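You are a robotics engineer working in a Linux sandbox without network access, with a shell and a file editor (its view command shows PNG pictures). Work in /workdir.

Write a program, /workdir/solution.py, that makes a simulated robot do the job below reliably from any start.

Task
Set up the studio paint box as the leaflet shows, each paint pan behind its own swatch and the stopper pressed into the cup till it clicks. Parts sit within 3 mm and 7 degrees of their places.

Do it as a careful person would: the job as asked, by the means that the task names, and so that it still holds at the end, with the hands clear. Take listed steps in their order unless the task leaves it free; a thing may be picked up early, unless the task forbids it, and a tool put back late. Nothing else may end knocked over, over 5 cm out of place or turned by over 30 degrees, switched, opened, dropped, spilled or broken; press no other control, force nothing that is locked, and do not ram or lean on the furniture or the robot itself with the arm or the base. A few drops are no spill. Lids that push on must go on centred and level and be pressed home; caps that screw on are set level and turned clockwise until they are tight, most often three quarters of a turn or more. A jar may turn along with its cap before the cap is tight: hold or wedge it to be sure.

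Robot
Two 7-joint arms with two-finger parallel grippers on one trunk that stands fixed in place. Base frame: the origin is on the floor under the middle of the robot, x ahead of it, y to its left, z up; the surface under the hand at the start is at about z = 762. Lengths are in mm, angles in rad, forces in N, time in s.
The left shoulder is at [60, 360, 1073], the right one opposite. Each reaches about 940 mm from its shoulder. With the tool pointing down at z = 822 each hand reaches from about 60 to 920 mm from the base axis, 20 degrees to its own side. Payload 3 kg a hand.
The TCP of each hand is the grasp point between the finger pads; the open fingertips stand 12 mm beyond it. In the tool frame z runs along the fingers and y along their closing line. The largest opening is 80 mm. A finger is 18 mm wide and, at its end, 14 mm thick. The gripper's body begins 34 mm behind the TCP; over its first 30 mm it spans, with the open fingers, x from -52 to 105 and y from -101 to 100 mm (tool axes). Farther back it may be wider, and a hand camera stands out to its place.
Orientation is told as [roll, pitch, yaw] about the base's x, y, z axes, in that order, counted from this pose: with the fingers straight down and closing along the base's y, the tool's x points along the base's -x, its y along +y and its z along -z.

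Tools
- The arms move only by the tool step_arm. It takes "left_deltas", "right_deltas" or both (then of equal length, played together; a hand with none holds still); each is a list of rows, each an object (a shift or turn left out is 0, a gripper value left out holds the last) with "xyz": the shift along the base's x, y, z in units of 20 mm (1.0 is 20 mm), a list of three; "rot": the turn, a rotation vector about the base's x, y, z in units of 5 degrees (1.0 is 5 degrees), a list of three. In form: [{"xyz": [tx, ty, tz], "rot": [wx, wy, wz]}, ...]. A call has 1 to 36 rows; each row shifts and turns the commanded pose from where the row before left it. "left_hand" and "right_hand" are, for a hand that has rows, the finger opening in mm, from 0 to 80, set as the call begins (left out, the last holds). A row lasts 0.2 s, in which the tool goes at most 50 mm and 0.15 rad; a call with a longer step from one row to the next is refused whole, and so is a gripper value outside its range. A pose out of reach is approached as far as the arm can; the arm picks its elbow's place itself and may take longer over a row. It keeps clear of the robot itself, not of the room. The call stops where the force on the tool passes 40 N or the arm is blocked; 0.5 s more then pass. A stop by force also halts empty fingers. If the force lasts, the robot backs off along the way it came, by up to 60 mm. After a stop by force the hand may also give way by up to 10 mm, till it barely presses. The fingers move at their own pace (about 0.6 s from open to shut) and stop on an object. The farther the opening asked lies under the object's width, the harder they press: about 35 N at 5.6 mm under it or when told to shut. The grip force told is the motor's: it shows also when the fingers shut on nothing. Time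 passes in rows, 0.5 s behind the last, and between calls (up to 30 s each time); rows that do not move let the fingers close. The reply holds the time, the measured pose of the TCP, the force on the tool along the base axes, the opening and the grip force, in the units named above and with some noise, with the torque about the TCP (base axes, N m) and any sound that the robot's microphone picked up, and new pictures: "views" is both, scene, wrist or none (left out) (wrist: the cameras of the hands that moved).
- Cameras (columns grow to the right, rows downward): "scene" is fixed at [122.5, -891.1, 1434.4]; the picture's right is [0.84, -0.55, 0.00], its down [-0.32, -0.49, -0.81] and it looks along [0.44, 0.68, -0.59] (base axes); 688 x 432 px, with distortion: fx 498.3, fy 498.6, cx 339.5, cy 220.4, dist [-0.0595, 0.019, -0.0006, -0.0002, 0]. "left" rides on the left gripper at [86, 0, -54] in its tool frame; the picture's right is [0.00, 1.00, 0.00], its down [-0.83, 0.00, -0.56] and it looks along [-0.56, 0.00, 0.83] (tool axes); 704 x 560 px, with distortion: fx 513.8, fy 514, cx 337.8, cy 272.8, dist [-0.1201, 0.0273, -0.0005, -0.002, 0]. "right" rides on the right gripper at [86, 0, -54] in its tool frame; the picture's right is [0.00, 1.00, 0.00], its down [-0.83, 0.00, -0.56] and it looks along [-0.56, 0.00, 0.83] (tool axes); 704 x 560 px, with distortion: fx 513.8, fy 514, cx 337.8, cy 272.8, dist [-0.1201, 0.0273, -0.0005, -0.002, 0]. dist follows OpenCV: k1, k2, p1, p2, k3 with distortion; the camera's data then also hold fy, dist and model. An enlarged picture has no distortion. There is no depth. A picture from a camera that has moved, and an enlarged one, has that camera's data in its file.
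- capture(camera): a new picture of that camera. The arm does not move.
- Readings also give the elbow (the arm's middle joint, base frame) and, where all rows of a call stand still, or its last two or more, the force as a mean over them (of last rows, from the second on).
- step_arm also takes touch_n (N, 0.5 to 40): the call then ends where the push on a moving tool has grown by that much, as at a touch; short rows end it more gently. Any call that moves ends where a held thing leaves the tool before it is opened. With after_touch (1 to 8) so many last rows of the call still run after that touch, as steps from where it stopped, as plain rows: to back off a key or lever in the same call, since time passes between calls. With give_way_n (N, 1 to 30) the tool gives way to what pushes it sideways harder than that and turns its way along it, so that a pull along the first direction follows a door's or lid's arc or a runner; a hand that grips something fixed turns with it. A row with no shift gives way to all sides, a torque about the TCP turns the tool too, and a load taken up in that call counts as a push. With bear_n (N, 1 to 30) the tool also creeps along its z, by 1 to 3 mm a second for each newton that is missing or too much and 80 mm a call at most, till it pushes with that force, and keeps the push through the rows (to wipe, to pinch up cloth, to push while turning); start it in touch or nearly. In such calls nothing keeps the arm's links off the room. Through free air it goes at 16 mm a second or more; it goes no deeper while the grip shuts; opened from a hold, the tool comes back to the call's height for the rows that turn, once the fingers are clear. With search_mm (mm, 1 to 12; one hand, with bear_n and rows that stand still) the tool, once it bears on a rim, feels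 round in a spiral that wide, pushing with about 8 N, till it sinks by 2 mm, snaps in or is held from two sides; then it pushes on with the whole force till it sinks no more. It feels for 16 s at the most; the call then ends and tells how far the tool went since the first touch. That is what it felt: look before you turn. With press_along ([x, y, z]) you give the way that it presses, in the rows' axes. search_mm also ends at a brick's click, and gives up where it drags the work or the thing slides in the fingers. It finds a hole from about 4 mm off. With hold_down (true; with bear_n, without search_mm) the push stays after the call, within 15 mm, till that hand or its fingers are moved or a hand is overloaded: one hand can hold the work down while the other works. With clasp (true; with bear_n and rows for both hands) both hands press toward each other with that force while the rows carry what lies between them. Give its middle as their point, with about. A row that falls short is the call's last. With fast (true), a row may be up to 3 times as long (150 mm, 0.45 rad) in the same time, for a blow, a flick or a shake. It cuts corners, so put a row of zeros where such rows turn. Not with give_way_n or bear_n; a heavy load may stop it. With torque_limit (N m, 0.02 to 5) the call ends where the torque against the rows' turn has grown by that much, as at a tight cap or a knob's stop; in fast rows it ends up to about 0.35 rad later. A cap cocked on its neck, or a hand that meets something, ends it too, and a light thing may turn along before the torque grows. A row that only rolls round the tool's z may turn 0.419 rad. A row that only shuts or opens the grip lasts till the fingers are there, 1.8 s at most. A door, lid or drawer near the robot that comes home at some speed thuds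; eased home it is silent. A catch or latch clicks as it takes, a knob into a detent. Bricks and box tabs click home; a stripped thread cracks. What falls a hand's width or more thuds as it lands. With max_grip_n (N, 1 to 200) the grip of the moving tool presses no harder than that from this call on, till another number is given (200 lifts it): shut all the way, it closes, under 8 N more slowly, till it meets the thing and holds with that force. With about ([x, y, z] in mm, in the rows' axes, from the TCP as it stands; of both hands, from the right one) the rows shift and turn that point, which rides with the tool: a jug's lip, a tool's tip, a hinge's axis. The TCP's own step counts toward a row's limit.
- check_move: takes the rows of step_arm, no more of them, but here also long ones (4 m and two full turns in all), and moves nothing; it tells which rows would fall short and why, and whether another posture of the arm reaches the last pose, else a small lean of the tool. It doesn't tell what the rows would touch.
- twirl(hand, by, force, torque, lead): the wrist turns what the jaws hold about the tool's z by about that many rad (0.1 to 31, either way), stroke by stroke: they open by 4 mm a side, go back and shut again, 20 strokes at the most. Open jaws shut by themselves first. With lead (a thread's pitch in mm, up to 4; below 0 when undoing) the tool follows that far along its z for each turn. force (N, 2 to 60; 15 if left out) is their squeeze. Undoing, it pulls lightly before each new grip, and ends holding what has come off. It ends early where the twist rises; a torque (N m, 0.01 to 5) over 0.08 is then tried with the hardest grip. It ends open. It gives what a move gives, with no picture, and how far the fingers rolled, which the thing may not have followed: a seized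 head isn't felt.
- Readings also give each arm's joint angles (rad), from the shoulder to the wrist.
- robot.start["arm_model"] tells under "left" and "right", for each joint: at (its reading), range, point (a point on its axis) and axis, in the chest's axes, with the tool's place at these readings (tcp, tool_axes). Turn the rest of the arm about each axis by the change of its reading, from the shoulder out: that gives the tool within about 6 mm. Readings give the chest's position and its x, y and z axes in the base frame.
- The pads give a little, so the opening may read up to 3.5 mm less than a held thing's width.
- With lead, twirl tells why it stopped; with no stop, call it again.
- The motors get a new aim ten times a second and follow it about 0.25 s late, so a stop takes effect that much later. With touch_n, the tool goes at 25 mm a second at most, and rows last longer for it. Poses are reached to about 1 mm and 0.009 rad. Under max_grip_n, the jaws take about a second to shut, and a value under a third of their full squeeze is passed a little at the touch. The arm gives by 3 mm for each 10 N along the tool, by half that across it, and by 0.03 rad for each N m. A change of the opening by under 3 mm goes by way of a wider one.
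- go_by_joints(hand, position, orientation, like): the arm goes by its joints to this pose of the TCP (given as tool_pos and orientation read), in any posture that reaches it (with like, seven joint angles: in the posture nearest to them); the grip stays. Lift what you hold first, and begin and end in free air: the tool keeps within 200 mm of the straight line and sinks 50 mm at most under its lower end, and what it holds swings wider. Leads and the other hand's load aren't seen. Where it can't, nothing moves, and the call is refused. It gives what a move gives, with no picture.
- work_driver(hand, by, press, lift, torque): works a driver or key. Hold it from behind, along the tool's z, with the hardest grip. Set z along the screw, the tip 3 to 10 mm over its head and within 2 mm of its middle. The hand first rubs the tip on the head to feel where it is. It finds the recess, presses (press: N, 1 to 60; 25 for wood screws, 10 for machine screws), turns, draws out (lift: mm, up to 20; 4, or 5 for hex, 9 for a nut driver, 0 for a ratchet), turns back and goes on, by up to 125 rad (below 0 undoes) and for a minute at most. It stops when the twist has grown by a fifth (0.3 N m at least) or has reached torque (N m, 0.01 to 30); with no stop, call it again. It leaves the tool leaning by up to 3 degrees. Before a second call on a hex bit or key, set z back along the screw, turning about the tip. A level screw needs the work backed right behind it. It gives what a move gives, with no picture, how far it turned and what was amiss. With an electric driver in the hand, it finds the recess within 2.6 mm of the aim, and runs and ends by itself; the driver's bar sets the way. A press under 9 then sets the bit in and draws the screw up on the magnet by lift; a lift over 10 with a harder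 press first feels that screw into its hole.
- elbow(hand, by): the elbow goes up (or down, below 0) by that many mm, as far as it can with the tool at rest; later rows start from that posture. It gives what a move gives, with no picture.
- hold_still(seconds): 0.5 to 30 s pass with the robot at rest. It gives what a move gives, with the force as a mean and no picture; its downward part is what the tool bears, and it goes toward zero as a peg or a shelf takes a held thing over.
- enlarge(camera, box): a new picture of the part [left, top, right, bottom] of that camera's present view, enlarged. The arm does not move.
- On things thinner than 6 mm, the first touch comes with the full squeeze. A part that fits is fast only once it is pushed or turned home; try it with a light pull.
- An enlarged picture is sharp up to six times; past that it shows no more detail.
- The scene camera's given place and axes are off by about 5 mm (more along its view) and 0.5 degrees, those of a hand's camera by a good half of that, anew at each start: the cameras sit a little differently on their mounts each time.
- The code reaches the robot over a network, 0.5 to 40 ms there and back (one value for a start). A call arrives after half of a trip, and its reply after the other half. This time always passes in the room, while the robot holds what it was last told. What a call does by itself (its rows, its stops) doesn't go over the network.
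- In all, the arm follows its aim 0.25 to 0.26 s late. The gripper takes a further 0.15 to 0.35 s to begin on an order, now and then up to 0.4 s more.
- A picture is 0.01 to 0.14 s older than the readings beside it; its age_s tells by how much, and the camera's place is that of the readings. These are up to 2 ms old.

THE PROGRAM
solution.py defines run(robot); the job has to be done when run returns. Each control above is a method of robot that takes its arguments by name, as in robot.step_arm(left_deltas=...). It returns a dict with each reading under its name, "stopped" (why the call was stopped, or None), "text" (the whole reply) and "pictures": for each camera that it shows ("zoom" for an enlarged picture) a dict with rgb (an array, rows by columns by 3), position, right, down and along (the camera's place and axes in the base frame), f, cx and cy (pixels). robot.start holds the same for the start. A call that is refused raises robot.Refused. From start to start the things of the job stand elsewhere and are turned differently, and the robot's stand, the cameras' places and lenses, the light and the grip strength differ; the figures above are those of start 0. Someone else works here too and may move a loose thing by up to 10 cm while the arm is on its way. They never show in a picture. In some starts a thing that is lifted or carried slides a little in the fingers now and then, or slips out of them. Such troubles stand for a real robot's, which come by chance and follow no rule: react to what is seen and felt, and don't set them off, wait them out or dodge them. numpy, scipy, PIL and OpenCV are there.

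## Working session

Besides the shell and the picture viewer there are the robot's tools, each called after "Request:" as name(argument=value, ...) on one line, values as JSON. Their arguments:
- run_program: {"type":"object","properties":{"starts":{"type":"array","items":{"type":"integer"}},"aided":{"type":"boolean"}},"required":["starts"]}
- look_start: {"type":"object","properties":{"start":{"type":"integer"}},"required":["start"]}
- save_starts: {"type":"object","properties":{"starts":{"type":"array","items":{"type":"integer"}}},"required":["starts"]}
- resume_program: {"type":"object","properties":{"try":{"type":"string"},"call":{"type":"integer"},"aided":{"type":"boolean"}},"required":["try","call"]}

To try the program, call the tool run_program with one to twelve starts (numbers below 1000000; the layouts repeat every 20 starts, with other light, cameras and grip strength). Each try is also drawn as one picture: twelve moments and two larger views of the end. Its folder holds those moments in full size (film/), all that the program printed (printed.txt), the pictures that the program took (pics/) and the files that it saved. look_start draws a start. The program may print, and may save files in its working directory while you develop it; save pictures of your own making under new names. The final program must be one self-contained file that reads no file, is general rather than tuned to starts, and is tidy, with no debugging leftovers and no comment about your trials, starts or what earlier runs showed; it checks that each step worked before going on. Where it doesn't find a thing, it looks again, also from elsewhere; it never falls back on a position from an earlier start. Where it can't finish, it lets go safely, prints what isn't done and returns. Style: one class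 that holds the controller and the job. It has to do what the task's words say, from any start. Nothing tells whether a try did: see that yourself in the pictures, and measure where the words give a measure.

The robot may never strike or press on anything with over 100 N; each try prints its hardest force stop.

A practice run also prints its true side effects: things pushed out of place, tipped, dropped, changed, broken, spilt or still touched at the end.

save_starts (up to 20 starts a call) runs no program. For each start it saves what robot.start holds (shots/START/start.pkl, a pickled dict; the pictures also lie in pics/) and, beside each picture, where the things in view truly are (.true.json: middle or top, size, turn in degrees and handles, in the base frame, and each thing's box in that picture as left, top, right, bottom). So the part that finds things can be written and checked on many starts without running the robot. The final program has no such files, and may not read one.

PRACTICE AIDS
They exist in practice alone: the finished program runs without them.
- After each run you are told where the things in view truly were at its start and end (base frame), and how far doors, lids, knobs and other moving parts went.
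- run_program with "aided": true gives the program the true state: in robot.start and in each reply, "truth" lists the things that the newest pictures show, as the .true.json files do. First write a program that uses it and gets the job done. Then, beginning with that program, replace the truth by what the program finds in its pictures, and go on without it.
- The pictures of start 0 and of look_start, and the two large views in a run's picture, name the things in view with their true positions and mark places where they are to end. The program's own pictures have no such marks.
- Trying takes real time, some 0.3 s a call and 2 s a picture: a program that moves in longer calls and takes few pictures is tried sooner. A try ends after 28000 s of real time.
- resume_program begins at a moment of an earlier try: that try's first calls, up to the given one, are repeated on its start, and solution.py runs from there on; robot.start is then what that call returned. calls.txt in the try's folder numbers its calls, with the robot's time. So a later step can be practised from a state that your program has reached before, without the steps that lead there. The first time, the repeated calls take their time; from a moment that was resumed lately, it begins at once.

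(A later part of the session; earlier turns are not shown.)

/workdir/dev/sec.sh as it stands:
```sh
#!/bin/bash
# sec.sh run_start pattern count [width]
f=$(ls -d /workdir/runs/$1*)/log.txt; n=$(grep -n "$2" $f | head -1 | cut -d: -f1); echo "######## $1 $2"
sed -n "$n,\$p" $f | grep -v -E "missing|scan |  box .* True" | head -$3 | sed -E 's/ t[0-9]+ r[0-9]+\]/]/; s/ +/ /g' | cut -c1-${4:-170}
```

Request:
run_program(starts=[160,161,163,166,168,177], aided=true)

```text
start 160: the program ran to its end; ended at 844 s after 486 calls; force stops 0; side effects: none; picture: runs/016_start160/film.png
truly, at the start (base frame, mm): studio paint box middle [520.0, -186.0, 781.0], turned -87.0 degrees; yellow paint pan middle [509.0, -446.0, 778.0], turned -87.0 degrees; orange paint pan middle [509.0, 66.0, 778.0], turned -92.0 degrees; red paint pan middle [575.0, 12.0, 778.0], turned -90.0 degrees; pink paint pan middle [509.0, 174.0, 778.0], turned -95.0 degrees; purple paint pan middle [509.0, -554.0, 778.0], turned -95.0 degrees; blue paint pan middle [575.0, 120.0, 778.0], turned -93.0 degrees; teal paint pan middle [510.0, 3.0, 778.0], turned 36.0 degrees; green paint pan middle [509.0, -500.0, 778.0], turned -91.0 degrees; beige paint pan middle [575.0, 66.0, 778.0], turned -86.0 degrees; brown paint pan middle [509.0, -392.0, 778.0], turned -94.0 degrees; black paint pan middle [491.0, 126.0, 778.0], turned 102.0 degrees; white paint pan middle [575.0, 174.0, 778.0], turned -89.0 degrees; mixing dish middle [682.0, -549.0, 776.0], turned -125.0 degrees; water cup middle [602.0, -483.0, 789.0], turned -90.0 degrees; studio paintbrush middle [635.0, 90.0, 782.0], turned 180.0 degrees
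truly, at the end (base frame, mm): studio paint box middle [520.0, -186.0, 781.0], turned -87.0 degrees; yellow paint pan middle [532.0, -69.0, 786.0], turned -87.0 degrees; orange paint pan middle [534.0, -100.0, 786.0], turned -87.0 degrees; red paint pan middle [535.0, -130.0, 786.0], turned -87.0 degrees; pink paint pan middle [536.0, -161.0, 786.0], turned -87.0 degrees; purple paint pan middle [538.0, -192.0, 786.0], turned -87.0 degrees; blue paint pan middle [540.0, -223.0, 786.0], turned -87.0 degrees; teal paint pan middle [468.0, -73.0, 785.0], turned 93.0 degrees; green paint pan middle [469.0, -104.0, 785.0], turned -87.0 degrees; beige paint pan middle [472.0, -134.0, 785.0], turned -87.0 degrees; brown paint pan middle [472.0, -165.0, 785.0], turned -87.0 degrees; black paint pan middle [475.0, -196.0, 785.0], turned 93.0 degrees; white paint pan middle [476.0, -227.0, 785.0], turned -87.0 degrees; mixing dish middle [475.0, -287.0, 785.0], turned -87.0 degrees; water cup middle [543.0, -282.0, 797.0], turned -72.0 degrees; studio paintbrush middle [497.0, -116.0, 789.0], turned 2.0 degrees
drop 0 recovered
drop 1 FAILED the brush cannot be put in its place
Not done: brush

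start 161: the program ran to its end; ended at 1078 s after 638 calls; force stops 2, the hardest at 40 N; side effects: none; picture: runs/016_start161/film.png
truly, at the start (base frame, mm): studio paint box middle [619.0, -246.0, 781.0], turned -90.0 degrees; yellow paint pan middle [540.0, -501.0, 778.0], turned 133.0 degrees; orange paint pan middle [559.0, 16.0, 778.0], turned -92.0 degrees; red paint pan middle [625.0, -38.0, 778.0], turned -90.0 degrees; pink paint pan middle [559.0, 124.0, 778.0], turned -95.0 degrees; purple paint pan middle [548.0, -598.0, 778.0], turned 9.0 degrees; blue paint pan middle [625.0, 70.0, 778.0], turned -93.0 degrees; teal paint pan middle [559.0, -38.0, 778.0], turned -85.0 degrees; green paint pan middle [559.0, -550.0, 778.0], turned -91.0 degrees; beige paint pan middle [625.0, 16.0, 778.0], turned -86.0 degrees; brown paint pan middle [559.0, -442.0, 778.0], turned -94.0 degrees; black paint pan middle [559.0, 70.0, 778.0], turned -88.0 degrees; white paint pan middle [622.0, 141.0, 778.0], turned -77.0 degrees; mixing dish middle [662.0, -447.0, 779.0], turned 57.0 degrees; water cup middle [652.0, -533.0, 789.0], turned -90.0 degrees; studio paintbrush middle [685.0, 40.0, 782.0], turned 180.0 degrees
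truly, at the end (base frame, mm): studio paint box middle [618.0, -246.0, 781.0], turned -89.0 degrees; yellow paint pan middle [634.0, -130.0, 787.0], turned 91.0 degrees; orange paint pan middle [635.0, -161.0, 787.0], turned -89.0 degrees; red paint pan middle [635.0, -193.0, 787.0], turned -89.0 degrees; pink paint pan middle [636.0, -223.0, 787.0], turned -89.0 degrees; purple paint pan middle [636.0, -254.0, 787.0], turned -89.0 degrees; blue paint pan middle [636.0, -285.0, 787.0], turned -89.0 degrees; teal paint pan middle [570.0, -131.0, 787.0], turned -89.0 degrees; green paint pan middle [571.0, -162.0, 787.0], turned -89.0 degrees; beige paint pan middle [571.0, -193.0, 787.0], turned -89.0 degrees; brown paint pan middle [572.0, -224.0, 787.0], turned -89.0 degrees; black paint pan middle [572.0, -255.0, 787.0], turned -89.0 degrees; white paint pan middle [573.0, -286.0, 787.0], turned -89.0 degrees; mixing dish middle [569.0, -345.0, 787.0], turned 91.0 degrees; water cup middle [638.0, -344.0, 797.0], turned -74.0 degrees; studio paintbrush middle [657.0, -3.0, 775.0], turned -180.0 degrees
drop 0 recovered
drop 1 recovered
drop 2 recovered
drop 3 FAILED the brush cannot be put in its place
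Not done: brush

start 163: the program ran to its end; ended at 1071 s after 602 calls; force stops 1, the hardest at 40 N; side effects: none; picture: runs/016_start163/film.png
truly, at the start (base frame, mm): studio paint box middle [635.0, -189.0, 781.0], turned -90.0 degrees; yellow paint pan middle [609.0, -446.0, 778.0], turned -87.0 degrees; orange paint pan middle [609.0, 66.0, 778.0], turned -92.0 degrees; red paint pan middle [675.0, 12.0, 778.0], turned -90.0 degrees; pink paint pan middle [609.0, 174.0, 778.0], turned -95.0 degrees; purple paint pan middle [627.0, -548.0, 778.0], turned -128.0 degrees; blue paint pan middle [675.0, 120.0, 778.0], turned -93.0 degrees; teal paint pan middle [609.0, 12.0, 778.0], turned -85.0 degrees; green paint pan middle [609.0, -500.0, 778.0], turned -91.0 degrees; beige paint pan middle [675.0, 66.0, 778.0], turned -86.0 degrees; brown paint pan middle [609.0, -392.0, 778.0], turned -94.0 degrees; black paint pan middle [609.0, 120.0, 778.0], turned -88.0 degrees; white paint pan middle [675.0, 174.0, 778.0], turned -89.0 degrees; mixing dish middle [843.0, -560.0, 771.0], turned -94.0 degrees; water cup middle [702.0, -483.0, 789.0], turned -90.0 degrees; studio paintbrush middle [735.0, 90.0, 782.0], turned 180.0 degrees
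truly, at the end (base frame, mm): studio paint box middle [636.0, -188.0, 781.0], turned -90.0 degrees; yellow paint pan middle [654.0, -72.0, 786.0], turned -90.0 degrees; orange paint pan middle [654.0, -103.0, 786.0], turned -91.0 degrees; red paint pan middle [653.0, -134.0, 786.0], turned -90.0 degrees; pink paint pan middle [653.0, -165.0, 786.0], turned -90.0 degrees; purple paint pan middle [653.0, -196.0, 786.0], turned -90.0 degrees; blue paint pan middle [653.0, -228.0, 786.0], turned -90.0 degrees; teal paint pan middle [590.0, -73.0, 785.0], turned -90.0 degrees; green paint pan middle [590.0, -104.0, 785.0], turned -90.0 degrees; beige paint pan middle [590.0, -135.0, 785.0], turned -90.0 degrees; brown paint pan middle [589.0, -166.0, 785.0], turned -90.0 degrees; black paint pan middle [590.0, -196.0, 785.0], turned -90.0 degrees; white paint pan middle [589.0, -227.0, 785.0], turned -90.0 degrees; mixing dish middle [586.0, -286.0, 785.0], turned -90.0 degrees; water cup middle [653.0, -287.0, 797.0], turned -76.0 degrees; studio paintbrush middle [683.0, -276.0, 791.0], turned -178.0 degrees
drop 0 recovered
drop 1 recovered
drop 2 FAILED the brush cannot be put in its place
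Not done: brush

start 166: the program ran to its end; ended at 902 s after 525 calls; force stops 5, the hardest at 40 N; side effects: none; picture: runs/016_start166/film.png
truly, at the start (base frame, mm): studio paint box middle [567.0, -190.0, 781.0], turned -90.0 degrees; yellow paint pan middle [509.0, -446.0, 778.0], turned -87.0 degrees; orange paint pan middle [509.0, 66.0, 778.0], turned -92.0 degrees; red paint pan middle [575.0, -4.0, 778.0], turned -118.0 degrees; pink paint pan middle [509.0, 174.0, 778.0], turned -95.0 degrees; purple paint pan middle [509.0, -554.0, 778.0], turned -95.0 degrees; blue paint pan middle [575.0, 120.0, 778.0], turned -93.0 degrees; teal paint pan middle [509.0, 12.0, 778.0], turned -85.0 degrees; green paint pan middle [516.0, -496.0, 778.0], turned -41.0 degrees; beige paint pan middle [575.0, 66.0, 778.0], turned -86.0 degrees; brown paint pan middle [509.0, -392.0, 778.0], turned -94.0 degrees; black paint pan middle [509.0, 120.0, 778.0], turned -88.0 degrees; white paint pan middle [575.0, 174.0, 778.0], turned -89.0 degrees; mixing dish middle [594.0, -383.0, 779.0], turned 54.0 degrees; water cup middle [622.0, -477.0, 789.0], turned -12.0 degrees; studio paintbrush middle [635.0, 90.0, 782.0], turned 180.0 degrees
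truly, at the end (base frame, mm): studio paint box middle [568.0, -190.0, 781.0], turned -90.0 degrees; yellow paint pan middle [586.0, -74.0, 787.0], turned -90.0 degrees; orange paint pan middle [586.0, -105.0, 787.0], turned -90.0 degrees; red paint pan middle [586.0, -136.0, 787.0], turned -90.0 degrees; pink paint pan middle [586.0, -167.0, 787.0], turned -90.0 degrees; purple paint pan middle [586.0, -198.0, 787.0], turned -90.0 degrees; blue paint pan middle [586.0, -228.0, 787.0], turned -90.0 degrees; teal paint pan middle [523.0, -74.0, 787.0], turned -90.0 degrees; green paint pan middle [522.0, -104.0, 787.0], turned 90.0 degrees; beige paint pan middle [522.0, -136.0, 787.0], turned -90.0 degrees; brown paint pan middle [522.0, -167.0, 787.0], turned -90.0 degrees; black paint pan middle [522.0, -198.0, 787.0], turned -90.0 degrees; white paint pan middle [522.0, -229.0, 787.0], turned -90.0 degrees; mixing dish middle [518.0, -288.0, 787.0], turned 90.0 degrees; water cup middle [586.0, -288.0, 797.0], turned 18.0 degrees; studio paintbrush middle [627.0, -268.0, 791.0], turned -167.0 degrees
drop 0 recovered
drop 1 FAILED the brush cannot be put in its place
Not done: brush

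start 168: the program ran to its end; ended at 1023 s after 671 calls; force stops 0; side effects: none; picture: runs/016_start168/film.png
truly, at the start (base frame, mm): studio paint box middle [663.0, -235.0, 781.0], turned -92.0 degrees; yellow paint pan middle [611.0, -481.0, 778.0], turned -86.0 degrees; orange paint pan middle [609.0, 16.0, 778.0], turned -92.0 degrees; red paint pan middle [675.0, -38.0, 778.0], turned -90.0 degrees; pink paint pan middle [609.0, 124.0, 778.0], turned -95.0 degrees; purple paint pan middle [612.0, -589.0, 778.0], turned -94.0 degrees; blue paint pan middle [691.0, 71.0, 778.0], turned -45.0 degrees; teal paint pan middle [609.0, -38.0, 778.0], turned -85.0 degrees; green paint pan middle [602.0, -541.0, 778.0], turned -63.0 degrees; beige paint pan middle [675.0, 16.0, 778.0], turned -86.0 degrees; brown paint pan middle [611.0, -427.0, 778.0], turned -93.0 degrees; black paint pan middle [609.0, 70.0, 778.0], turned -88.0 degrees; white paint pan middle [675.0, 124.0, 778.0], turned -89.0 degrees; mixing dish middle [704.0, -439.0, 779.0], turned -89.0 degrees; water cup middle [704.0, -517.0, 789.0], turned -89.0 degrees; studio paintbrush middle [735.0, 40.0, 782.0], turned 180.0 degrees
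truly, at the end (base frame, mm): studio paint box middle [664.0, -235.0, 781.0], turned -92.0 degrees; yellow paint pan middle [686.0, -120.0, 787.0], turned -92.0 degrees; orange paint pan middle [685.0, -150.0, 787.0], turned -92.0 degrees; red paint pan middle [684.0, -182.0, 787.0], turned -92.0 degrees; pink paint pan middle [683.0, -212.0, 787.0], turned -92.0 degrees; purple paint pan middle [682.0, -243.0, 787.0], turned -92.0 degrees; blue paint pan middle [681.0, -275.0, 787.0], turned -92.0 degrees; teal paint pan middle [622.0, -117.0, 787.0], turned -92.0 degrees; green paint pan middle [621.0, -148.0, 787.0], turned 87.0 degrees; beige paint pan middle [620.0, -179.0, 787.0], turned -92.0 degrees; brown paint pan middle [619.0, -211.0, 787.0], turned -91.0 degrees; black paint pan middle [618.0, -242.0, 787.0], turned -92.0 degrees; white paint pan middle [616.0, -273.0, 787.0], turned -92.0 degrees; mixing dish middle [610.0, -331.0, 787.0], turned -92.0 degrees; water cup middle [678.0, -333.0, 797.0], turned -75.0 degrees; studio paintbrush middle [720.0, -59.0, 785.0], turned -166.0 degrees
drop 0 recovered
drop 1 recovered
drop 2 recovered
drop 3 FAILED the brush cannot be put in its place
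Not done: brush

start 177: the program ran to its end; ended at 897 s after 519 calls; force stops 0; side effects: none; picture: runs/016_start177/film.png
truly, at the start (base frame, mm): studio paint box middle [627.0, -197.0, 781.0], turned -91.0 degrees; yellow paint pan middle [609.0, -446.0, 778.0], turned -87.0 degrees; orange paint pan middle [609.0, 84.0, 778.0], turned -92.0 degrees; red paint pan middle [674.0, 30.0, 778.0], turned -90.0 degrees; pink paint pan middle [609.0, 192.0, 778.0], turned -95.0 degrees; purple paint pan middle [626.0, -564.0, 778.0], turned -130.0 degrees; blue paint pan middle [675.0, 138.0, 778.0], turned -93.0 degrees; teal paint pan middle [608.0, 30.0, 778.0], turned -85.0 degrees; green paint pan middle [609.0, -500.0, 778.0], turned -91.0 degrees; beige paint pan middle [675.0, 84.0, 778.0], turned -86.0 degrees; brown paint pan middle [609.0, -392.0, 778.0], turned -94.0 degrees; black paint pan middle [609.0, 138.0, 778.0], turned -88.0 degrees; white paint pan middle [675.0, 192.0, 778.0], turned -89.0 degrees; mixing dish middle [719.0, -431.0, 779.0], turned -3.0 degrees; water cup middle [720.0, -495.0, 789.0], turned 1.0 degrees; studio paintbrush middle [735.0, 108.0, 782.0], turned 180.0 degrees
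truly, at the end (base frame, mm): studio paint box middle [627.0, -197.0, 781.0], turned -91.0 degrees; yellow paint pan middle [647.0, -81.0, 786.0], turned -91.0 degrees; orange paint pan middle [647.0, -112.0, 786.0], turned -91.0 degrees; red paint pan middle [646.0, -143.0, 786.0], turned -91.0 degrees; pink paint pan middle [646.0, -174.0, 786.0], turned -90.0 degrees; purple paint pan middle [645.0, -205.0, 786.0], turned -91.0 degrees; blue paint pan middle [645.0, -236.0, 786.0], turned -91.0 degrees; teal paint pan middle [583.0, -80.0, 785.0], turned -91.0 degrees; green paint pan middle [582.0, -111.0, 785.0], turned -91.0 degrees; beige paint pan middle [582.0, -142.0, 785.0], turned -91.0 degrees; brown paint pan middle [582.0, -173.0, 785.0], turned -91.0 degrees; black paint pan middle [581.0, -204.0, 785.0], turned -91.0 degrees; white paint pan middle [581.0, -235.0, 785.0], turned -91.0 degrees; mixing dish middle [576.0, -294.0, 785.0], turned 89.0 degrees; water cup middle [644.0, -295.0, 797.0], turned 15.0 degrees; studio paintbrush middle [608.0, -133.0, 789.0], turned -1.0 degrees
drop 0 recovered
drop 1 FAILED the brush cannot be put in its place
Not done: brush
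```

```bash
cd /workdir; bash dev/sec.sh 016_start160 "DROP 0" 45 150; bash dev/sec.sh 016_start177 "DROP 1" 24 150
```

```text
######## 016_start160 DROP 0
[378] DROP 0 (-43.9 49.7 22.6 y-0.0 t0.1) [0. 0. 0.]
[379] == brush right [-0.33, 0.63, 0.73, 2.15, -0.76, 0.62, -0.68]
[383] see BRUSH None (560.9 -139.7 793.4 y-90.7 t0.0) s0.36/0.26 v0.98 [-1.5 -1.1 0.9] []
[384] see BRUSH None (561.0 -139.8 792.8 y-90.7 t0.0) s0.35/0.14 v0.97 [-1.3 -1.5 0.2] []
[387] see BRUSH brush (559.8 -140.4 788.3 y-87.0 t0.0) s0.35/0.89 v0.74 [-2.8 1.4 -4.2] [(0.16, 'brush')]
[387] plan brush None 5.9s
[387] plan brush None 5.6s
[387] DRAG plan (-43.5 41.8 2.5 y0.1 t1.0) ('right', '(-43.5 50.1 17.0 y-89.9 t1.0)', array([-35., -0., 0.])) 1.2s
[392] step: (566.0 -105.4 807.1 y-177.1 t0.1) [0.7, -2.5, 6.3] 0.1
[396] see BRUSH brush (560.4 -123.7 790.9 y-87.5 t1.1) s0.82/0.85 v0.96 [-0.2 -0.9 -1.7] [(0.11, 'brush')]
[396] plan brush left w9 open 21/21 cost 27.3 pick (556.8 -39.1 803.5 y-87.5 t35.0) put (583.4 -57.8 814.3 y-87.8 t35.1) 6.1s
[399] see BRUSH brush (558.5 -110.7 797.6 y-88.1 t1.1) s0.68/0.68 v0.93 [-1.9 13.1 6.6] [(0.35, 'brush')]
[399] plan brush right w9 open 21/21 cost 8.7 pick (558.2 -80.6 807.2 y91.9 t4.0) put (586.2 -112.5 811.5 y92.9 t1.0) 11.5s
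[405] shut 0.0 (558.5 -81.1 807.3 y91.7 t3.8) 0.3 1.9 right [-0.04, 0.6, 0.54, 2.07, -0.45, 0.66, -0.8]
Trying again: the brush is not between the fingers
[410] see BRUSH brush (559.1 -124.0 789.8 y-87.1 t0.0) s0.89/0.90 v0.68 [-0.5 -1.5 -2.7] [(0.11, 'brush')]
[410] plan brush left w9 open 21/21 cost 27.3 pick (554.8 -39.4 802.4 y-87.1 t35.0) put (583.4 -57.8 814.3 y-87.8 t35.1) 6.0s
[413] see BRUSH brush (558.5 -122.4 791.1 y-87.4 t0.0) s0.91/0.87 v0.67 [-0.5 1.6 1.3] [(0.41, 'brush')]
[413] plan brush right w9 open 21/21 cost 13.1 pick (555.0 -44.5 800.8 y92.6 t0.0) put (583.8 -64.5 811.4 y92.9 t1.0) 9.0s
[421] shut 7.5 (555.3 -43.6 800.3 y92.4 t0.4) -0.3 0.7 right [0.2, 0.59, 0.36, 2.05, -0.36, 0.56, -0.8]
[427] in fingers fit (587.5 -145.4 812.8 y-87.3 t1.2) s1.00 v0.37 n1 moved [ 0.2 -3.8 0.9] slid [ 3.9 0.2 -1. ] [-0. 0. 0.] w 7.6
[431] lowered brush short -1.6 [-0.3 0.5] False [-0.5, 0.6, 3.1]
[434] see BRUSH brush (587.4 -140.6 798.9 y-86.3 t0.9) s1.00/1.00 v0.38 [0.3 1.3 2. ] [(0.42, 'brush')]
[434] SEAT brush True [-1.7 0.1 0.4]
drop 0 recovered
[434] plan brush right w9 open 21/21 cost 0.7 pick (586.5 -126.6 801.9 y93.7 t0.0) put (586.6 -128.3 804.5 y92.9 t1.2) 0.2s
[436] see BRUSH brush (587.6 -140.3 798.0 y-86.2 t0.9) s0.95/0.95 v0.65 [ 0.1 0.2 -0.9] [(0.25, 'brush')]
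[436] plan brush right w9 open 21/21 cost 0.7 pick (586.6 -126.4 801.0 y93.8 t0.0) put (586.6 -128.3 804.5 y92.9 t1.2) 0.2s
[439] shut 8.0 (586.8 -125.9 801.8 y94.0 t0.3) -0.2 0.4 right [0.07, 0.56, 0.34, 2.1, -0.36, 0.54, -0.98]
[441] DROP 1 (-22.8 -14.6 23.4 y-0.1 t0.4) [0. 0. 0.]
[442] == brush right [0.04, 0.37, 0.36, 2.42, -0.35, 0.39, -0.92]
[446] see BRUSH brush (497.2 -165.5 788.3 y-87.3 t0.0) s0.83/0.81 v0.83 [ 0.2 -0.6 -4.3] [(0.11, 'brush')]
[446] plan brush None 17.2s
[446] plan brush None 21.1s
[446] DRAG plan (-21.3 -21.4 4.1 y-0.1 t1.2) ('right', '(-21.3 -15.1 18.7 y-90.1 t1.2)', array([-35., 0., -0.])) 6.1s
[451] step: (501.0 -130.4 805.5 y-177.3 t0.3) [0.4, -2.5, 3.4] 0.0
[455] see BRUSH brush (495.3 -150.8 798.0 y-87.3 t0.0) s0.70/0.72 v0.98 [-0.8 1. 5.4] [(0.14, 'brush')]
[456] see BRUSH brush (494.8 -150.8 799.7 y-87.3 t0.0) s0.69/0.71 v0.98 [-1.2 2.2 7.1] [(0.16, 'brush')]
[459] see BRUSH brush (497.4 -151.1 786.9 y-87.5 t0.0) s0.88/0.87 v0.95 [-1. 1.2 -5.7] [(0.18, 'brush')]
[459] plan brush None 11.2s
[459] plan brush None 6.6s
[459] DRAG plan (-35.7 -20.6 2.7 y-0.4 t1.2) ('right', '(-35.7 -14.3 17.3 y-90.4 t1.2)', array([-35., 0., -0.])) 1.4s
[464] step: (501.2 -115.6 806.0 y-177.6 t0.1) [0.2, -1.8, 4.7] 0.1
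[468] see BRUSH brush (497.8 -134.5 787.5 y-87.8 t0.0) s0.91/0.91 v0.97 [ 0.6 -1. -5.1] [(0.12, 'brush')]
[468] plan brush None 17.6s
######## 016_start177 DROP 1
[455] DROP 1 (-31.5 -13.5 22.9 y0.2 t0.5) [0. 0. 0.]
[456] == brush right [-0.39, 0.73, 0.76, 2.01, -0.8, 0.7, -0.69]
[460] see BRUSH brush (606.6 -165.5 788.6 y-90.9 t0.0) s0.71/0.72 v0.82 [-0.2 -1.2 -3.7] [(0.13, 'brush')]
[461] see BRUSH brush (606.3 -165.3 789.8 y-91.2 t1.1) s0.67/0.72 v0.97 [-0.5 -1.5 -2.6] [(0.13, 'brush')]
[462] see BRUSH brush (606.3 -165.3 789.7 y-91.2 t1.1) s0.68/0.73 v0.97 [-0.5 -1.3 -2.6] [(0.13, 'brush')]
[465] see BRUSH brush (606.1 -165.4 791.2 y-90.6 t1.4) s0.47/0.90 v0.96 [-1.6 -1.3 -1.1] [(0.18, 'brush')]
[465] plan brush None 4.8s
[465] plan brush None 6.8s
[465] DRAG plan (-31.1 -21.5 7.2 y0.0 t1.9) ('right', '(-31.2 -15.2 21.8 y-89.9 t1.3)', array([-35., -0., -0.])) 1.7s
[472] UNWIND right [-0.64, 0.79, 1.04, 2.03, -0.91, 0.88, -2.22] [-0.41, -0.46, 0.02, 2.74, 0.01, 0.87, -0.4] None (401.2 -499.6 1000.0 y0.1 t0.1)
[475] see BRUSH brush (606.3 -165.4 789.9 y-91.2 t1.3) s0.70/0.73 v0.75 [-0. 0.1 -2.4] [(0.13, 'brush')]
[476] see BRUSH brush (606.6 -165.5 788.7 y-90.8 t0.0) s0.71/0.74 v0.75 [ 0.3 -0.4 -3.7] [(0.13, 'brush')]
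[477] see BRUSH brush (606.7 -165.5 788.5 y-90.8 t0.0) s0.73/0.75 v0.75 [ 0.3 -0.2 -3.8] [(0.13, 'brush')]
[480] see BRUSH brush (606.8 -168.3 829.7 y-90.8 t0.9) s0.43/0.72 v0.96 [-0.9 -3.9 37.3] [(0.16, 'brush')]
[481] see BRUSH brush (606.9 -170.2 823.6 y-90.7 t0.8) s0.45/0.74 v0.96 [-0.9 -6.2 31.3] [(0.15, 'brush')]
[484] see BRUSH brush (603.9 -160.3 798.7 y-90.7 t0.7) s0.73/0.78 v0.70 [-2.2 6.4 6.4] [(0.17, 'brush')]
[484] plan brush right w9 open 21/21 cost 5.1 pick (604.1 -146.3 806.7 y89.3 t0.0) put (697.5 -143.7 809.6 y89.3 t1.3) 0.7s
[486] see BRUSH None (605.5 -168.0 816.4 y-91.1 t4.2) s0.48/0.57 v0.79 [ 1.5 -7.7 17.7] []
Trying again: the brush is not where it was
[489] see BRUSH brush (606.6 -165.5 788.5 y-90.8 t0.0) s0.76/0.78 v0.72 [-0.2 -0.8 -3.8] [(0.13, 'brush')]
[489] plan brush None 7.1s
[489] plan brush None 9.5s
[489] DRAG plan (-31.0 -21.0 4.5 y-0.1 t1.3) ('right', '(-31.0 -14.7 19.1 y-90.1 t1.3)', array([-35., 0., -0.])) 2.8s
[496] step: (613.6 -130.8 805.7 y179.1 t0.3) [0.5, -3.6, 5.1] 0.3
```

```bash
cd /workdir && bash dev/sec.sh 016_start166 "DROP 1" 40 170; bash dev/sec.sh 016_start163 "DROP 2" 24 170
```

```text
######## 016_start166 DROP 1
[479] DROP 1 (-28.2 50.0 22.5 y-0.3 t12.2) [0. 0. 0.]
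[480] == brush right [0.18, 0.52, 0.16, 2.15, -0.48, 0.31, -0.82]
[484] see BRUSH brush (618.2 -160.8 789.1 y-89.8 t0.0) s0.97/0.97 v0.96 [ 1. 1.8 -4.2] [(0.12, 'brush')]
[484] plan brush None 17.8s
[484] plan brush None 17.3s
[484] DRAG plan (-28.5 49.8 3.3 y-0.1 t0.2) ('right', '(-28.5 49.8 18.0 y89.9 t0.2)', array([-35., 0., 0.])) 1.5s
[490] step: stopped in row 10 (right hand): the force on the tool passed its limit (617.6 -129.1 807.3 y0.3 t0.0) [-0.5, -0.4, 2.5] 13.9
[491] step: stopped in row 1 (right hand): the force on the tool passed its limit (617.6 -129.1 807.3 y0.3 t0.2) [-0.6, -0.1, -0.1] 0.0
[495] see BRUSH brush (619.7 -146.0 789.2 y-90.1 t0.0) s0.95/0.95 v0.97 [ 0.6 -0.6 -4.1] [(0.12, 'brush')]
[495] plan brush None 8.3s
[495] plan brush None 13.5s
[495] DRAG plan (-43.3 51.4 3.4 y-0.3 t0.2) ('right', '(-23.3 51.3 18.1 y89.7 t0.2)', array([-35., 0., 0.])) 1.0s
[501] settle 4 [-0.1 0.2 0. ] [ 0.1 -0. 0.2]
[503] step: (619.6 -130.4 807.3 y-0.3 t0.1) [-1.3, -3.3, 6.9] 0.1
[507] see BRUSH brush (622.1 -130.0 789.4 y-90.4 t0.0) s0.93/0.92 v0.97 [ 0.2 -1. -3.9] [(0.12, 'brush')]
[507] plan brush left w9 open 21/21 cost 27.8 pick (621.8 -45.3 801.9 y-93.2 t35.2) put (637.1 -64.4 813.5 y-92.5 t35.4) 11.5s
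[510] see BRUSH brush (621.5 -129.8 790.8 y-90.7 t0.1) s0.97/0.97 v0.94 [-0.5 0.2 1.4] [(0.43, 'brush')]
[510] plan brush left w9 open 21/21 cost 27.8 pick (621.7 -45.0 803.3 y-93.5 t35.2) put (637.1 -64.4 813.5 y-92.5 t35.4) 7.2s
[515] shut 0.0 (621.4 -44.6 802.5 y-93.6 t35.6) 0.6 0.5 left [0.42, 0.75, 0.2, 1.79, 1.02, 0.42, -1.97]
Trying again: the brush is not between the fingers
[521] see BRUSH brush (628.2 -267.7 789.2 y-77.4 t0.0) s0.95/0.97 v0.95 [ 0.4 -1.5 -4.1] [(0.11, 'brush')]
[521] plan brush None 9.0s
[521] plan brush None 9.4s
[521] DRAG plan (78.5 59.4 3.1 y12.4 t0.2) None 5.3s
Trying again: the brush cannot be gripped where it lies
[524] see BRUSH brush (628.3 -267.2 790.2 y-77.4 t0.0) s0.92/0.94 v0.95 [ 1.6 -0.9 -3.1] [(0.13, 'brush')]
[524] plan brush None 9.4s
[524] plan brush None 11.5s
[524] DRAG plan (77.9 59.6 4.1 y12.4 t0.2) None 4.3s
Trying again: the brush cannot be gripped where it lies
drop 1 FAILED the brush cannot be put in its place
Not done: brush
[525] end
######## 016_start163 DROP 2
[541] DROP 2 (-40.7 31.0 32.7 y0.1 t0.2) [20. -0.1 0.3]
[542] == brush right [-0.04, 0.79, 0.44, 1.64, -0.44, 0.79, -0.97]
[550] see BRUSH brush (678.1 -146.5 789.2 y-90.3 t0.0) s0.97/0.97 v0.50 [-0.9 -1.8 -3.6] [(0.17, 'brush')]
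[550] plan brush None 8.5s
[550] plan brush None 7.6s
[550] DRAG plan (-42.1 41.2 4.1 y0.0 t0.9) ('right', '(-42.1 49.4 18.6 y-90.0 t0.9)', array([-35., -0., -0.])) 1.8s
[555] step: (686.4 -110.9 807.1 y179.8 t0.1) [-1.0, -1.8, 3.7] 0.1
[559] see BRUSH brush (677.5 -128.6 790.1 y-90.2 t0.0) s0.99/0.98 v0.63 [ 0.4 1.4 -2.8] [(0.13, 'brush')]
[559] plan brush left w9 open 21/21 cost 28.6 pick (677.0 -43.9 802.7 y-93.0 t35.2) put (705.2 -64.0 813.6 y-96.5 t36.0) 7.0s
[562] see BRUSH brush (677.1 -128.1 791.4 y-90.4 t0.0) s0.91/0.91 v0.55 [-0.4 0.5 1.3] [(0.44, 'brush')]
[562] plan brush left w9 open 21/21 cost 28.6 pick (676.8 -43.4 803.9 y-93.2 t35.2) put (705.2 -64.0 813.6 y-96.5 t36.0) 12.1s
[568] shut 0.0 (676.0 -43.0 805.2 y-93.0 t35.2) 0.0 0.2 left [0.57, 0.85, -0.05, 1.57, 1.06, 0.6, -1.92]
Trying again: the brush is not between the fingers
[574] see BRUSH brush (682.1 -177.3 789.7 y-86.7 t0.0) s0.98/0.98 v0.84 [ 0. -0. -3.1] [(0.12, 'brush')]
[574] plan brush None 5.9s
[574] plan brush None 5.7s
[574] DRAG plan (-11.3 45.3 4.5 y3.6 t0.9) ('right', '(8.5 49.6 18.1 y93.6 t24.9)', array([60., 4., -0.])) 4.1s
[581] step: (689.2 -257.0 805.6 y3.4 t24.2) [0.6, 2.5, 5.1] 0.0
[585] see BRUSH brush (680.1 -210.8 789.5 y-88.2 t0.0) s0.93/0.93 v0.74 [-1.1 -0.9 -3.3] [(0.16, 'brush')]
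[585] plan brush None 5.3s
[585] plan brush None 4.5s
[585] DRAG plan (22.2 43.6 4.4 y2.1 t0.9) ('right', '(22.0 49.8 19.0 y-87.9 t0.9)', array([60., 2., -0.])) 2.0s
[590] step: (687.0 -269.3 807.3 y-177.8 t0.1) [-1.1, 3.2, 6.7] 0.0
[594] see BRUSH brush (681.9 -243.0 789.5 y-88.0 t0.0) s0.98/0.99 v0.82 [-0.5 -1. -3.3] [(0.16, 'brush')]
```

```bash
cd /workdir && bash dev/sec.sh 016_start161 "DROP 3" 34 170; bash dev/sec.sh 016_start168 "DROP 3" 24 170; grep -h -E "DROP|DRAG" runs/016_*/log.txt | cut -c1-150
```

```text
######## 016_start161 DROP 3
[586] DROP 3 (-272.3 68.8 32.5 y-1.0 t11.7) [ -5.3 -19.3 -0. ]
[587] == brush right [0.14, 0.82, 0.46, 1.65, -0.72, 0.66, -0.57]
[591] see BRUSH brush (657.4 -2.7 773.2 y-89.9 t0.0) s0.98/0.99 v1.00 [ 1.1 0.7 -3.5] [(0.11, 'brush')]
[591] plan brush right w9 open 21/21 cost 6.6 pick (657.4 11.3 781.2 y90.1 t0.0) put (685.3 -191.5 808.8 y90.8 t11.9) 0.2s
[593] see BRUSH brush (657.1 -2.4 773.5 y-90.0 t0.0) s0.88/0.87 v0.84 [-0.3 0.3 0.4] [(0.1, 'brush')]
[593] plan brush right w9 open 21/21 cost 6.6 pick (657.1 11.6 781.5 y90.0 t0.0) put (685.3 -191.5 808.8 y90.8 t11.9) 0.1s
Trying again: the brush cannot be reached round
[599] see BRUSH brush (657.1 -2.9 773.0 y-89.9 t0.0) s0.97/0.99 v0.99 [-0. -1.2 -3.7] [(0.11, 'brush')]
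[599] plan brush left w9 open 21/21 cost 8.9 pick (657.1 11.1 781.0 y-89.9 t0.0) put (684.2 -191.5 808.5 y-89.2 t19.9) 0.2s
[602] see BRUSH brush (657.2 -3.8 773.7 y-89.8 t0.1) s0.98/0.99 v0.95 [ 0.1 -0.9 0.7] [(0.2, 'brush')]
[602] plan brush left w9 open 21/21 cost 8.9 pick (657.1 10.2 781.7 y-89.8 t0.0) put (684.2 -191.5 808.5 y-89.2 t19.9) 0.2s
Trying again: the brush cannot be reached round
[609] see BRUSH brush (657.3 -3.3 773.5 y-89.9 t0.0) s0.98/0.99 v0.95 [ 1.4 -1.4 -3.3] [(0.12, 'brush')]
[609] plan brush right w9 open 21/21 cost 9.6 pick (657.3 10.7 781.5 y90.1 t0.0) put (685.3 -191.5 808.8 y90.8 t11.9) 0.1s
[612] see BRUSH brush (657.0 -2.6 773.6 y-89.9 t0.0) s0.84/0.83 v0.85 [-0.3 0.7 0.2] [(0.09, 'brush')]
[612] plan brush right w9 open 21/21 cost 9.6 pick (657.0 11.4 781.6 y90.1 t0.0) put (685.3 -191.5 808.8 y90.8 t11.9) 0.1s
Trying again: the brush cannot be reached round
[619] see BRUSH brush (657.4 -2.7 773.3 y-89.9 t0.0) s0.97/0.98 v0.99 [ 1. 1.7 -3.4] [(0.12, 'brush')]
[619] plan brush left w9 open 21/21 cost 11.9 pick (657.4 11.3 781.3 y-89.9 t0.0) put (684.2 -191.5 808.5 y-89.2 t19.9) 0.1s
[622] see BRUSH brush (657.1 -3.7 773.8 y-89.9 t0.1) s1.00/1.00 v0.95 [-0.3 -1. 0.5] [(0.21, 'brush')]
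[622] plan brush left w9 open 21/21 cost 11.9 pick (657.0 10.3 781.8 y-89.9 t0.0) put (684.2 -191.5 808.5 y-89.2 t19.9) 0.2s
Trying again: the brush cannot be reached round
[629] see BRUSH brush (657.4 -3.1 773.2 y-89.9 t0.0) s0.98/0.99 v0.95 [ 1.3 -1.6 -3.5] [(0.12, 'brush')]
[629] plan brush right w9 open 21/21 cost 12.6 pick (657.4 10.9 781.2 y90.1 t0.0) put (685.3 -191.5 808.8 y90.8 t11.9) 0.4s
[632] see BRUSH brush (657.1 -2.6 773.1 y-89.9 t0.0) s0.91/0.92 v0.80 [-0.3 0.6 -0.1] [(0.23, 'brush')]
[632] plan brush right w9 open 21/21 cost 12.6 pick (657.1 11.4 781.1 y90.1 t0.0) put (685.3 -191.5 808.8 y90.8 t11.9) 0.4s
Trying again: the brush cannot be reached round
drop 3 FAILED the brush cannot be put in its place
Not done: brush
[638] end
######## 016_start168 DROP 3
[638] DROP 3 (-215.5 46.1 31.9 y1.7 t18.9) [ -5.4 -19.3 0. ]
[639] == brush right [0.26, 0.76, 0.22, 1.71, -0.65, 0.47, -0.62]
[643] see BRUSH brush (725.7 -57.2 768.8 y-81.0 t0.0) s1.00/0.93 v0.65 [ 1.9 0.9 -8.2] [(0.14, 'brush')]
[643] plan brush right w9 open 21/21 cost 7.6 pick (723.5 -43.3 776.8 y99.0 t0.0) put (734.4 -183.3 808.3 y87.9 t15.8) 0.2s
[645] see BRUSH None (727.2 -55.5 768.5 y-77.7 t0.0) s0.20/0.20 v0.63 [ 1.5 1.7 -0.4] []
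Trying again: the brush is not where it was
[649] see BRUSH brush (727.5 -57.1 769.8 y-79.9 t0.0) s1.00/0.95 v0.64 [ 3.1 0.6 -7.3] [(0.2, 'brush')]
[649] plan brush right w9 open 21/21 cost 7.6 pick (725.0 -43.3 777.8 y100.1 t0.0) put (734.4 -183.3 808.3 y87.9 t15.8) 0.1s
[651] see BRUSH None (724.9 -48.8 761.5 y-77.9 t0.4) s0.22/0.28 v0.66 [-2.6 8.3 -8.3] []
Trying again: the brush is not where it was
[655] see BRUSH brush (727.3 -56.8 769.4 y-80.1 t0.0) s1.00/0.94 v0.64 [ 3.1 0.8 -7.6] [(0.2, 'brush')]
[655] plan brush right w9 open 21/21 cost 7.6 pick (724.9 -43.0 777.4 y99.9 t0.0) put (734.4 -183.3 808.3 y87.9 t15.8) 0.2s
[657] see BRUSH None (727.4 -52.0 768.2 y-77.6 t0.0) s0.17/0.18 v0.67 [ 0.1 4.8 -1.2] []
Trying again: the brush is not where it was
[661] see BRUSH brush (727.3 -57.0 769.8 y-80.0 t0.0) s1.00/0.93 v0.64 [ 3.1 0.7 -7.3] [(0.17, 'brush')]
[661] plan brush right w9 open 21/21 cost 7.6 pick (724.9 -43.2 777.8 y100.0 t0.0) put (734.4 -183.3 808.3 y87.9 t15.8) 0.2s
[663] see BRUSH None (728.0 -57.4 767.8 y-77.2 t0.0) s0.20/0.19 v0.63 [ 0.7 -0.5 -2. ] []
Trying again: the brush is not where it was
[667] see BRUSH brush (727.3 -56.9 770.0 y-80.0 t0.0) s1.00/0.93 v0.64 [ 3.4 0.6 -7. ] [(0.18, 'brush')]
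[667] plan brush right w9 open 21/21 cost 7.6 pick (724.8 -43.1 778.0 y100.0 t0.0) put (734.4 -183.3 808.3 y87.9 t15.8) 0.1s
[669] see BRUSH None (726.2 -50.6 765.5 y-77.6 t0.0) s0.20/0.22 v0.68 [-1.1 6.3 -4.6] []
Trying again: the brush is not where it was
drop 3 FAILED the brush cannot be put in its place
Not done: brush
[378 t530 r808] DROP 0 (-43.9 49.7 22.6 y-0.0 t0.1) [0. 0. 0.]
[387 t542 r840]   DRAG plan (-43.5 41.8 2.5 y0.1 t1.0) ('right', '(-43.5 50.1 17.0 y-89.9 t1.0)', array([-35.,  -0.,   0.])) 1.2s
[441 t676 r1006] DROP 1 (-22.8 -14.6 23.4 y-0.1 t0.4) [0. 0. 0.]
[446 t682 r1063]   DRAG plan (-21.3 -21.4 4.1 y-0.1 t1.2) ('right', '(-21.3 -15.1 18.7 y-90.1 t1.2)', array([-35.,   0.,  -0.])) 6.1s
[459 t728 r1131]   DRAG plan (-35.7 -20.6 2.7 y-0.4 t1.2) ('right', '(-35.7 -14.3 17.3 y-90.4 t1.2)', array([-35.,   0.,  -0.])) 1.4s
[468 t764 r1212]   DRAG plan (-52.2 -19.2 3.3 y-0.7 t1.2) ('right', '(-52.2 -14.9 17.9 y-90.7 t1.2)', array([-35.,   0.,  -0.])) 2.1s
[419 t583 r907] DROP 0 (-23.7 51.0 21.9 y0.3 t11.8) [0. 0. 0.]
[424 t589 r929]   DRAG plan (-24.9 51.2 3.6 y0.2 t0.2) ('right', '(-24.9 51.2 18.3 y90.2 t0.2)', array([-35.,  -0.,  -0.])) 1.0s
[434 t615 r983]   DRAG plan (-41.1 53.6 3.5 y-0.1 t0.2) ('right', '(-21.1 53.5 18.2 y89.9 t0.2)', array([-35.,   0.,  -0.])) 2.2s
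[488 t741 r1151] DROP 1 (-34.9 -15.4 25.7 y0.0 t12.1) [0. 0. 0.]
[493 t748 r1191]   DRAG plan (-35.4 -14.7 4.1 y0.1 t0.2) ('right', '(-35.3 -14.7 18.8 y-89.9 t0.2)', array([-35.,  -0.,   0.])) 4.2s
[502 t785 r1243]   DRAG plan (-52.2 -12.8 4.1 y-0.2 t0.2) ('right', '(-52.2 -12.9 18.8 y-90.2 t0.2)', array([-35.,   0.,   0.])) 0.9s
[538 t874 r1350] DROP 2 (-41.2 18.1 32.7 y-0.1 t11.8) [20.   0.3  0. ]
[543 t881 r1376]   DRAG plan (-40.3 45.2 3.4 y0.1 t0.1) ('right', '(-40.3 49.2 18.1 y90.1 t0.1)', array([-35.,  -0.,   0.])) 1.4s
[552 t910 r1422]   DRAG plan (-55.2 45.3 3.3 y-0.1 t0.1) ('right', '(-55.1 49.3 18.0 y89.9 t0.1)', array([-35.,   0.,   0.])) 1.0s
[586 t988 r1513] DROP 3 (-272.3 68.8 32.5 y-1.0 t11.7) [ -5.3 -19.3  -0. ]
[411 t577 r839] DROP 0 (-38.9 50.2 22.4 y0.2 t0.5) [0. 0. 0.]
[416 t583 r870]   DRAG plan (-40.5 43.0 4.4 y-0.1 t1.1) ('right', '(-40.5 49.3 19.0 y-90.1 t1.1)', array([-35.,   0.,  -0.])) 1.5s
[457 t683 r985] DROP 1 (-19.5 -13.4 22.7 y0.2 t0.4) [0. 0. 0.]
[462 t689 r1036]   DRAG plan (-19.6 -14.1 4.2 y-0.2 t1.0) ('right', '(-19.6 -13.9 18.9 y-90.2 t1.0)', array([-60.,   0.,  -0.])) 2.7s
[472 t732 r1094]   DRAG plan (-50.6 -13.5 4.2 y-0.3 t1.0) ('right', '(-50.7 -13.2 18.9 y-90.3 t1.0)', array([-35.,   0.,  -0.])) 0.9s
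[541 t870 r1276] DROP 2 (-40.7 31.0 32.7 y0.1 t0.2) [20.  -0.1  0.3]
[550 t885 r1315]   DRAG plan (-42.1 41.2 4.1 y0.0 t0.9) ('right', '(-42.1 49.4 18.6 y-90.0 t0.9)', array([-35.,  -0.,  -0.])) 1.8s
[574 t965 r1413]   DRAG plan (-11.3 45.3 4.5 y3.6 t0.9) ('right', '(8.5 49.6 18.1 y93.6 t24.9)', array([60.,  4., -0.])) 4.1s
[585 t997 r1456]   DRAG plan (22.2 43.6 4.4 y2.1 t0.9) ('right', '(22.0 49.8 19.0 y-87.9 t0.9)', array([60.,  2., -0.])) 2.0s
[594 t1032 r1505]   DRAG plan (54.4 45.4 4.3 y2.3 t0.9) ('right', '(54.3 49.7 19.0 y-87.7 t0.9)', array([60.,  2., -0.])) 4.0s
[396 t531 r844] DROP 0 (-34.4 -13.2 22.7 y0.4 t11.9) [0. 0. 0.]
[401 t537 r871]   DRAG plan (-34.4 -21.8 3.6 y0.2 t0.2) ('right', '(-94.4 -16.1 18.2 y-89.8 t0.2)', array([-35.,  -0.,  -0.])) 1.5s
[410 t574 r923]   DRAG plan (-47.5 -19.7 3.3 y0.0 t0.2) ('right', '(-47.6 -15.7 18.1 y-90.0 t0.2)', array([-35.,  -0.,  -0.])) 1.3s
[420 t613 r989]   DRAG plan (-54.1 -18.8 3.2 y-0.1 t0.2) ('right', '(-54.1 -14.9 17.9 y-90.1 t0.2)', array([-35.,   0.,  -0.])) 1.1s
[479 t739 r1164] DROP 1 (-28.2 50.0 22.5 y-0.3 t12.2) [0. 0. 0.]
[484 t746 r1212]   DRAG plan (-28.5 49.8 3.3 y-0.1 t0.2) ('right', '(-28.5 49.8 18.0 y89.9 t0.2)', array([-35.,   0.,   0.])) 1.5s
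[495 t778 r1265]   DRAG plan (-43.3 51.4 3.4 y-0.3 t0.2) ('right', '(-23.3 51.3 18.1 y89.7 t0.2)', array([-35.,   0.,   0.])) 1.0s
[521 t852 r1375]   DRAG plan (78.5 59.4 3.1 y12.4 t0.2) None 5.3s
[524 t877 r1417]   DRAG plan (77.9 59.6 4.1 y12.4 t0.2) None 4.3s
[449 t623 r917] DROP 0 (-42.6 -13.7 21.7 y0.0 t12.0) [0. 0. 0.]
[454 t629 r955]   DRAG plan (-42.0 -12.3 3.8 y-0.1 t0.1) ('right', '(-42.1 -12.3 18.5 y-90.1 t0.1)', array([-35.,   0.,  -0.])) 1.1s
[516 t752 r1119] DROP 1 (-35.5 49.9 22.6 y-0.3 t11.9) [0. 0. 0.]
[526 t767 r1175]   DRAG plan (-34.4 43.1 3.3 y-0.3 t0.1) ('right', '(-34.4 49.0 18.0 y89.7 t0.1)', array([-35.,   0.,  -0.])) 3.3s
[543 t804 r1234]   DRAG plan (-54.1 44.5 2.5 y-0.5 t0.1) ('right', '(-54.1 48.5 17.2 y89.5 t0.1)', array([-35.,   0.,  -0.])) 0.9s
[581 t886 r1333] DROP 2 (-143.3 29.6 32.5 y0.7 t13.7) [ -5.4 -19.3   0. ]
[638 t971 r1440] DROP 3 (-215.5 46.1 31.9 y1.7 t18.9) [ -5.4 -19.3   0. ]
[400 t587 r876] DROP 0 (-35.3 49.8 23.6 y0.2 t0.4) [0. 0. 0.]
[405 t593 r910]   DRAG plan (-35.5 44.2 3.4 y0.2 t1.1) ('right', '(-25.5 50.5 18.0 y-89.8 t1.1)', array([-35.,  -0.,   0.])) 1.6s
[421 t640 r989]   DRAG plan (-51.6 43.8 3.5 y-0.2 t1.5) ('right', '(-31.6 50.0 18.1 y-90.3 t1.1)', array([-35.,   0.,   0.])) 1.2s
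[455 t724 r1110] DROP 1 (-31.5 -13.5 22.9 y0.2 t0.5) [0. 0. 0.]
[465 t735 r1146]   DRAG plan (-31.1 -21.5 7.2 y0.0 t1.9) ('right', '(-31.2 -15.2 21.8 y-89.9 t1.3)', array([-35.,  -0.,  -0.])) 1.7s
[489 t791 r1240]   DRAG plan (-31.0 -21.0 4.5 y-0.1 t1.3) ('right', '(-31.0 -14.7 19.1 y-90.1 t1.3)', array([-35.,   0.,  -0.])) 2.8s
[500 t831 r1294]   DRAG plan (-49.2 -20.1 4.5 y-0.1 t1.3) ('right', '(-49.2 -13.8 19.0 y-90.1 t1.3)', array([-35.,   0.,  -0.])) 2.8s
```

```bash
cd /workdir && grep -h -B1 "passed its limit" runs/016_*/log.txt | cut -c1-190; cd dev; cat sh.py; python sh.py 3 16.161:590 16.161:593 16.168:642 16.168:645 16.177:459 16.160:398
```

```text
[502 t785 r1243]   DRAG plan (-52.2 -12.8 4.1 y-0.2 t0.2) ('right', '(-52.2 -12.9 18.8 y-90.2 t0.2)', array([-35.,   0.,   0.])) 0.9s
[507 t813 r1262]    step: stopped in row 4 (right hand): the force on the tool passed its limit   (605.4 -188.2 807.2 y-179.4 t0.2) [-0.6, -1.1, 2.6] 14.1
--
[552 t910 r1422]   DRAG plan (-55.2 45.3 3.3 y-0.1 t0.1) ('right', '(-55.1 49.3 18.0 y89.9 t0.1)', array([-35.,   0.,   0.])) 1.0s
[558 t936 r1439]    step: stopped in row 7 (right hand): the force on the tool passed its limit   (666.9 -169.9 807.4 y0.7 t0.2) [-0.7, 0.4, 0.2] 0.2
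--
[472 t732 r1094]   DRAG plan (-50.6 -13.5 4.2 y-0.3 t1.0) ('right', '(-50.7 -13.2 18.9 y-90.3 t1.0)', array([-35.,   0.,  -0.])) 0.9s
[478 t762 r1119]    step: stopped in row 8 (right hand): the force on the tool passed its limit   (622.8 -114.8 806.2 y179.8 t0.0) [-0.1, 0.1, 0.1] 12.0
--
[401 t537 r871]   DRAG plan (-34.4 -21.8 3.6 y0.2 t0.2) ('right', '(-94.4 -16.1 18.2 y-89.8 t0.2)', array([-35.,  -0.,  -0.])) 1.5s
[406 t567 r893]    step: stopped in row 8 (right hand): the force on the tool passed its limit   (551.6 -70.1 807.0 y-179.8 t0.2) [0.8, 0.7, 0.6] 3.0
--
[410 t574 r923]   DRAG plan (-47.5 -19.7 3.3 y0.0 t0.2) ('right', '(-47.6 -15.7 18.1 y-90.0 t0.2)', array([-35.,  -0.,  -0.])) 1.3s
[416 t606 r946]    step: stopped in row 6 (right hand): the force on the tool passed its limit   (552.9 -124.6 806.9 y-179.6 t0.1) [0.2, -0.3, 0.0] 13.4
--
[420 t613 r989]   DRAG plan (-54.1 -18.8 3.2 y-0.1 t0.2) ('right', '(-54.1 -14.9 17.9 y-90.1 t0.2)', array([-35.,   0.,  -0.])) 1.1s
[427 t644 r1012]    step: stopped in row 8 (right hand): the force on the tool passed its limit   (553.0 -115.4 807.1 y-179.6 t0.1) [0.4, -0.6, -0.1] 13.6
--
[484 t746 r1212]   DRAG plan (-28.5 49.8 3.3 y-0.1 t0.2) ('right', '(-28.5 49.8 18.0 y89.9 t0.2)', array([-35.,   0.,   0.])) 1.5s
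[490 t774 r1233]    step: stopped in row 10 (right hand): the force on the tool passed its limit  (617.6 -129.1 807.3 y0.3 t0.0) [-0.5, -0.4, 2.5] 13.9
[491 t775 r1234]    step: stopped in row 1 (right hand): the force on the tool passed its limit   (617.6 -129.1 807.3 y0.3 t0.2) [-0.6, -0.1, -0.1] 0.0
# sh.py cols run:n[:k] ...   k = index of logged fit, 'a' all over .5, '-' none; default best
from lib import *
ims=[]
NM={p.name:[k for k in ('PAN','WHITE_PAN','DISH','CUP','STOPPER','BRUSH') if globals()[k] is p.shape][0] for p in parts_in_order()}
for a in sys.argv[2:]:
    r,n,*k=a.split(':'); v=getview(r,int(n)); L=v.m['log']
    L=[] if k in (['-'],['b']) or not L else [l for l in L if l[3]>.5] if k==['a'] else [L[int(k[0])]] if k else [max(L,key=lambda l:l[3])]
    if k==['b']: L=[(NM[n0]+'.tumbled',None,T,0) for n0,_,_,_,_,_,T,_ in v.m['best'] if T is not None]
    ims.append(draw(v,[(eval(l[0]),l[2],'%s %.2f'%(l[0][:3],l[3])) for l in L],title=a))
sheet(ims,int(sys.argv[1]),'/workdir/dev/out/a.png',(704,560))Traceback (most recent call last):
  File "/workdir/dev/sh.py", line 6, in <module>
    r,n,*k=a.split(':'); v=getview(r,int(n)); L=v.m['log']
                           ~~~~~~~^^^^^^^^^^
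  File "/workdir/dev/lib.py", line 12, in getview
    m=metas(r)[n]; F=sorted((f for f in glob.glob(f'{rundir(r)}/pics/*.png') if int(f.split('/')[-1].split('_')[0])>0),key=lambda f:int(f.split('/')[-1].split('_')[0])); f=F[list(metas(r)).index(n)]
      ~~~~~~~~^^^
KeyError: 398
```

```bash
cd /workdir/dev; python sh.py 3 16.161:590 16.161:593 16.168:642 16.168:645 16.177:459 16.160:399
```

```text
(no output)
```

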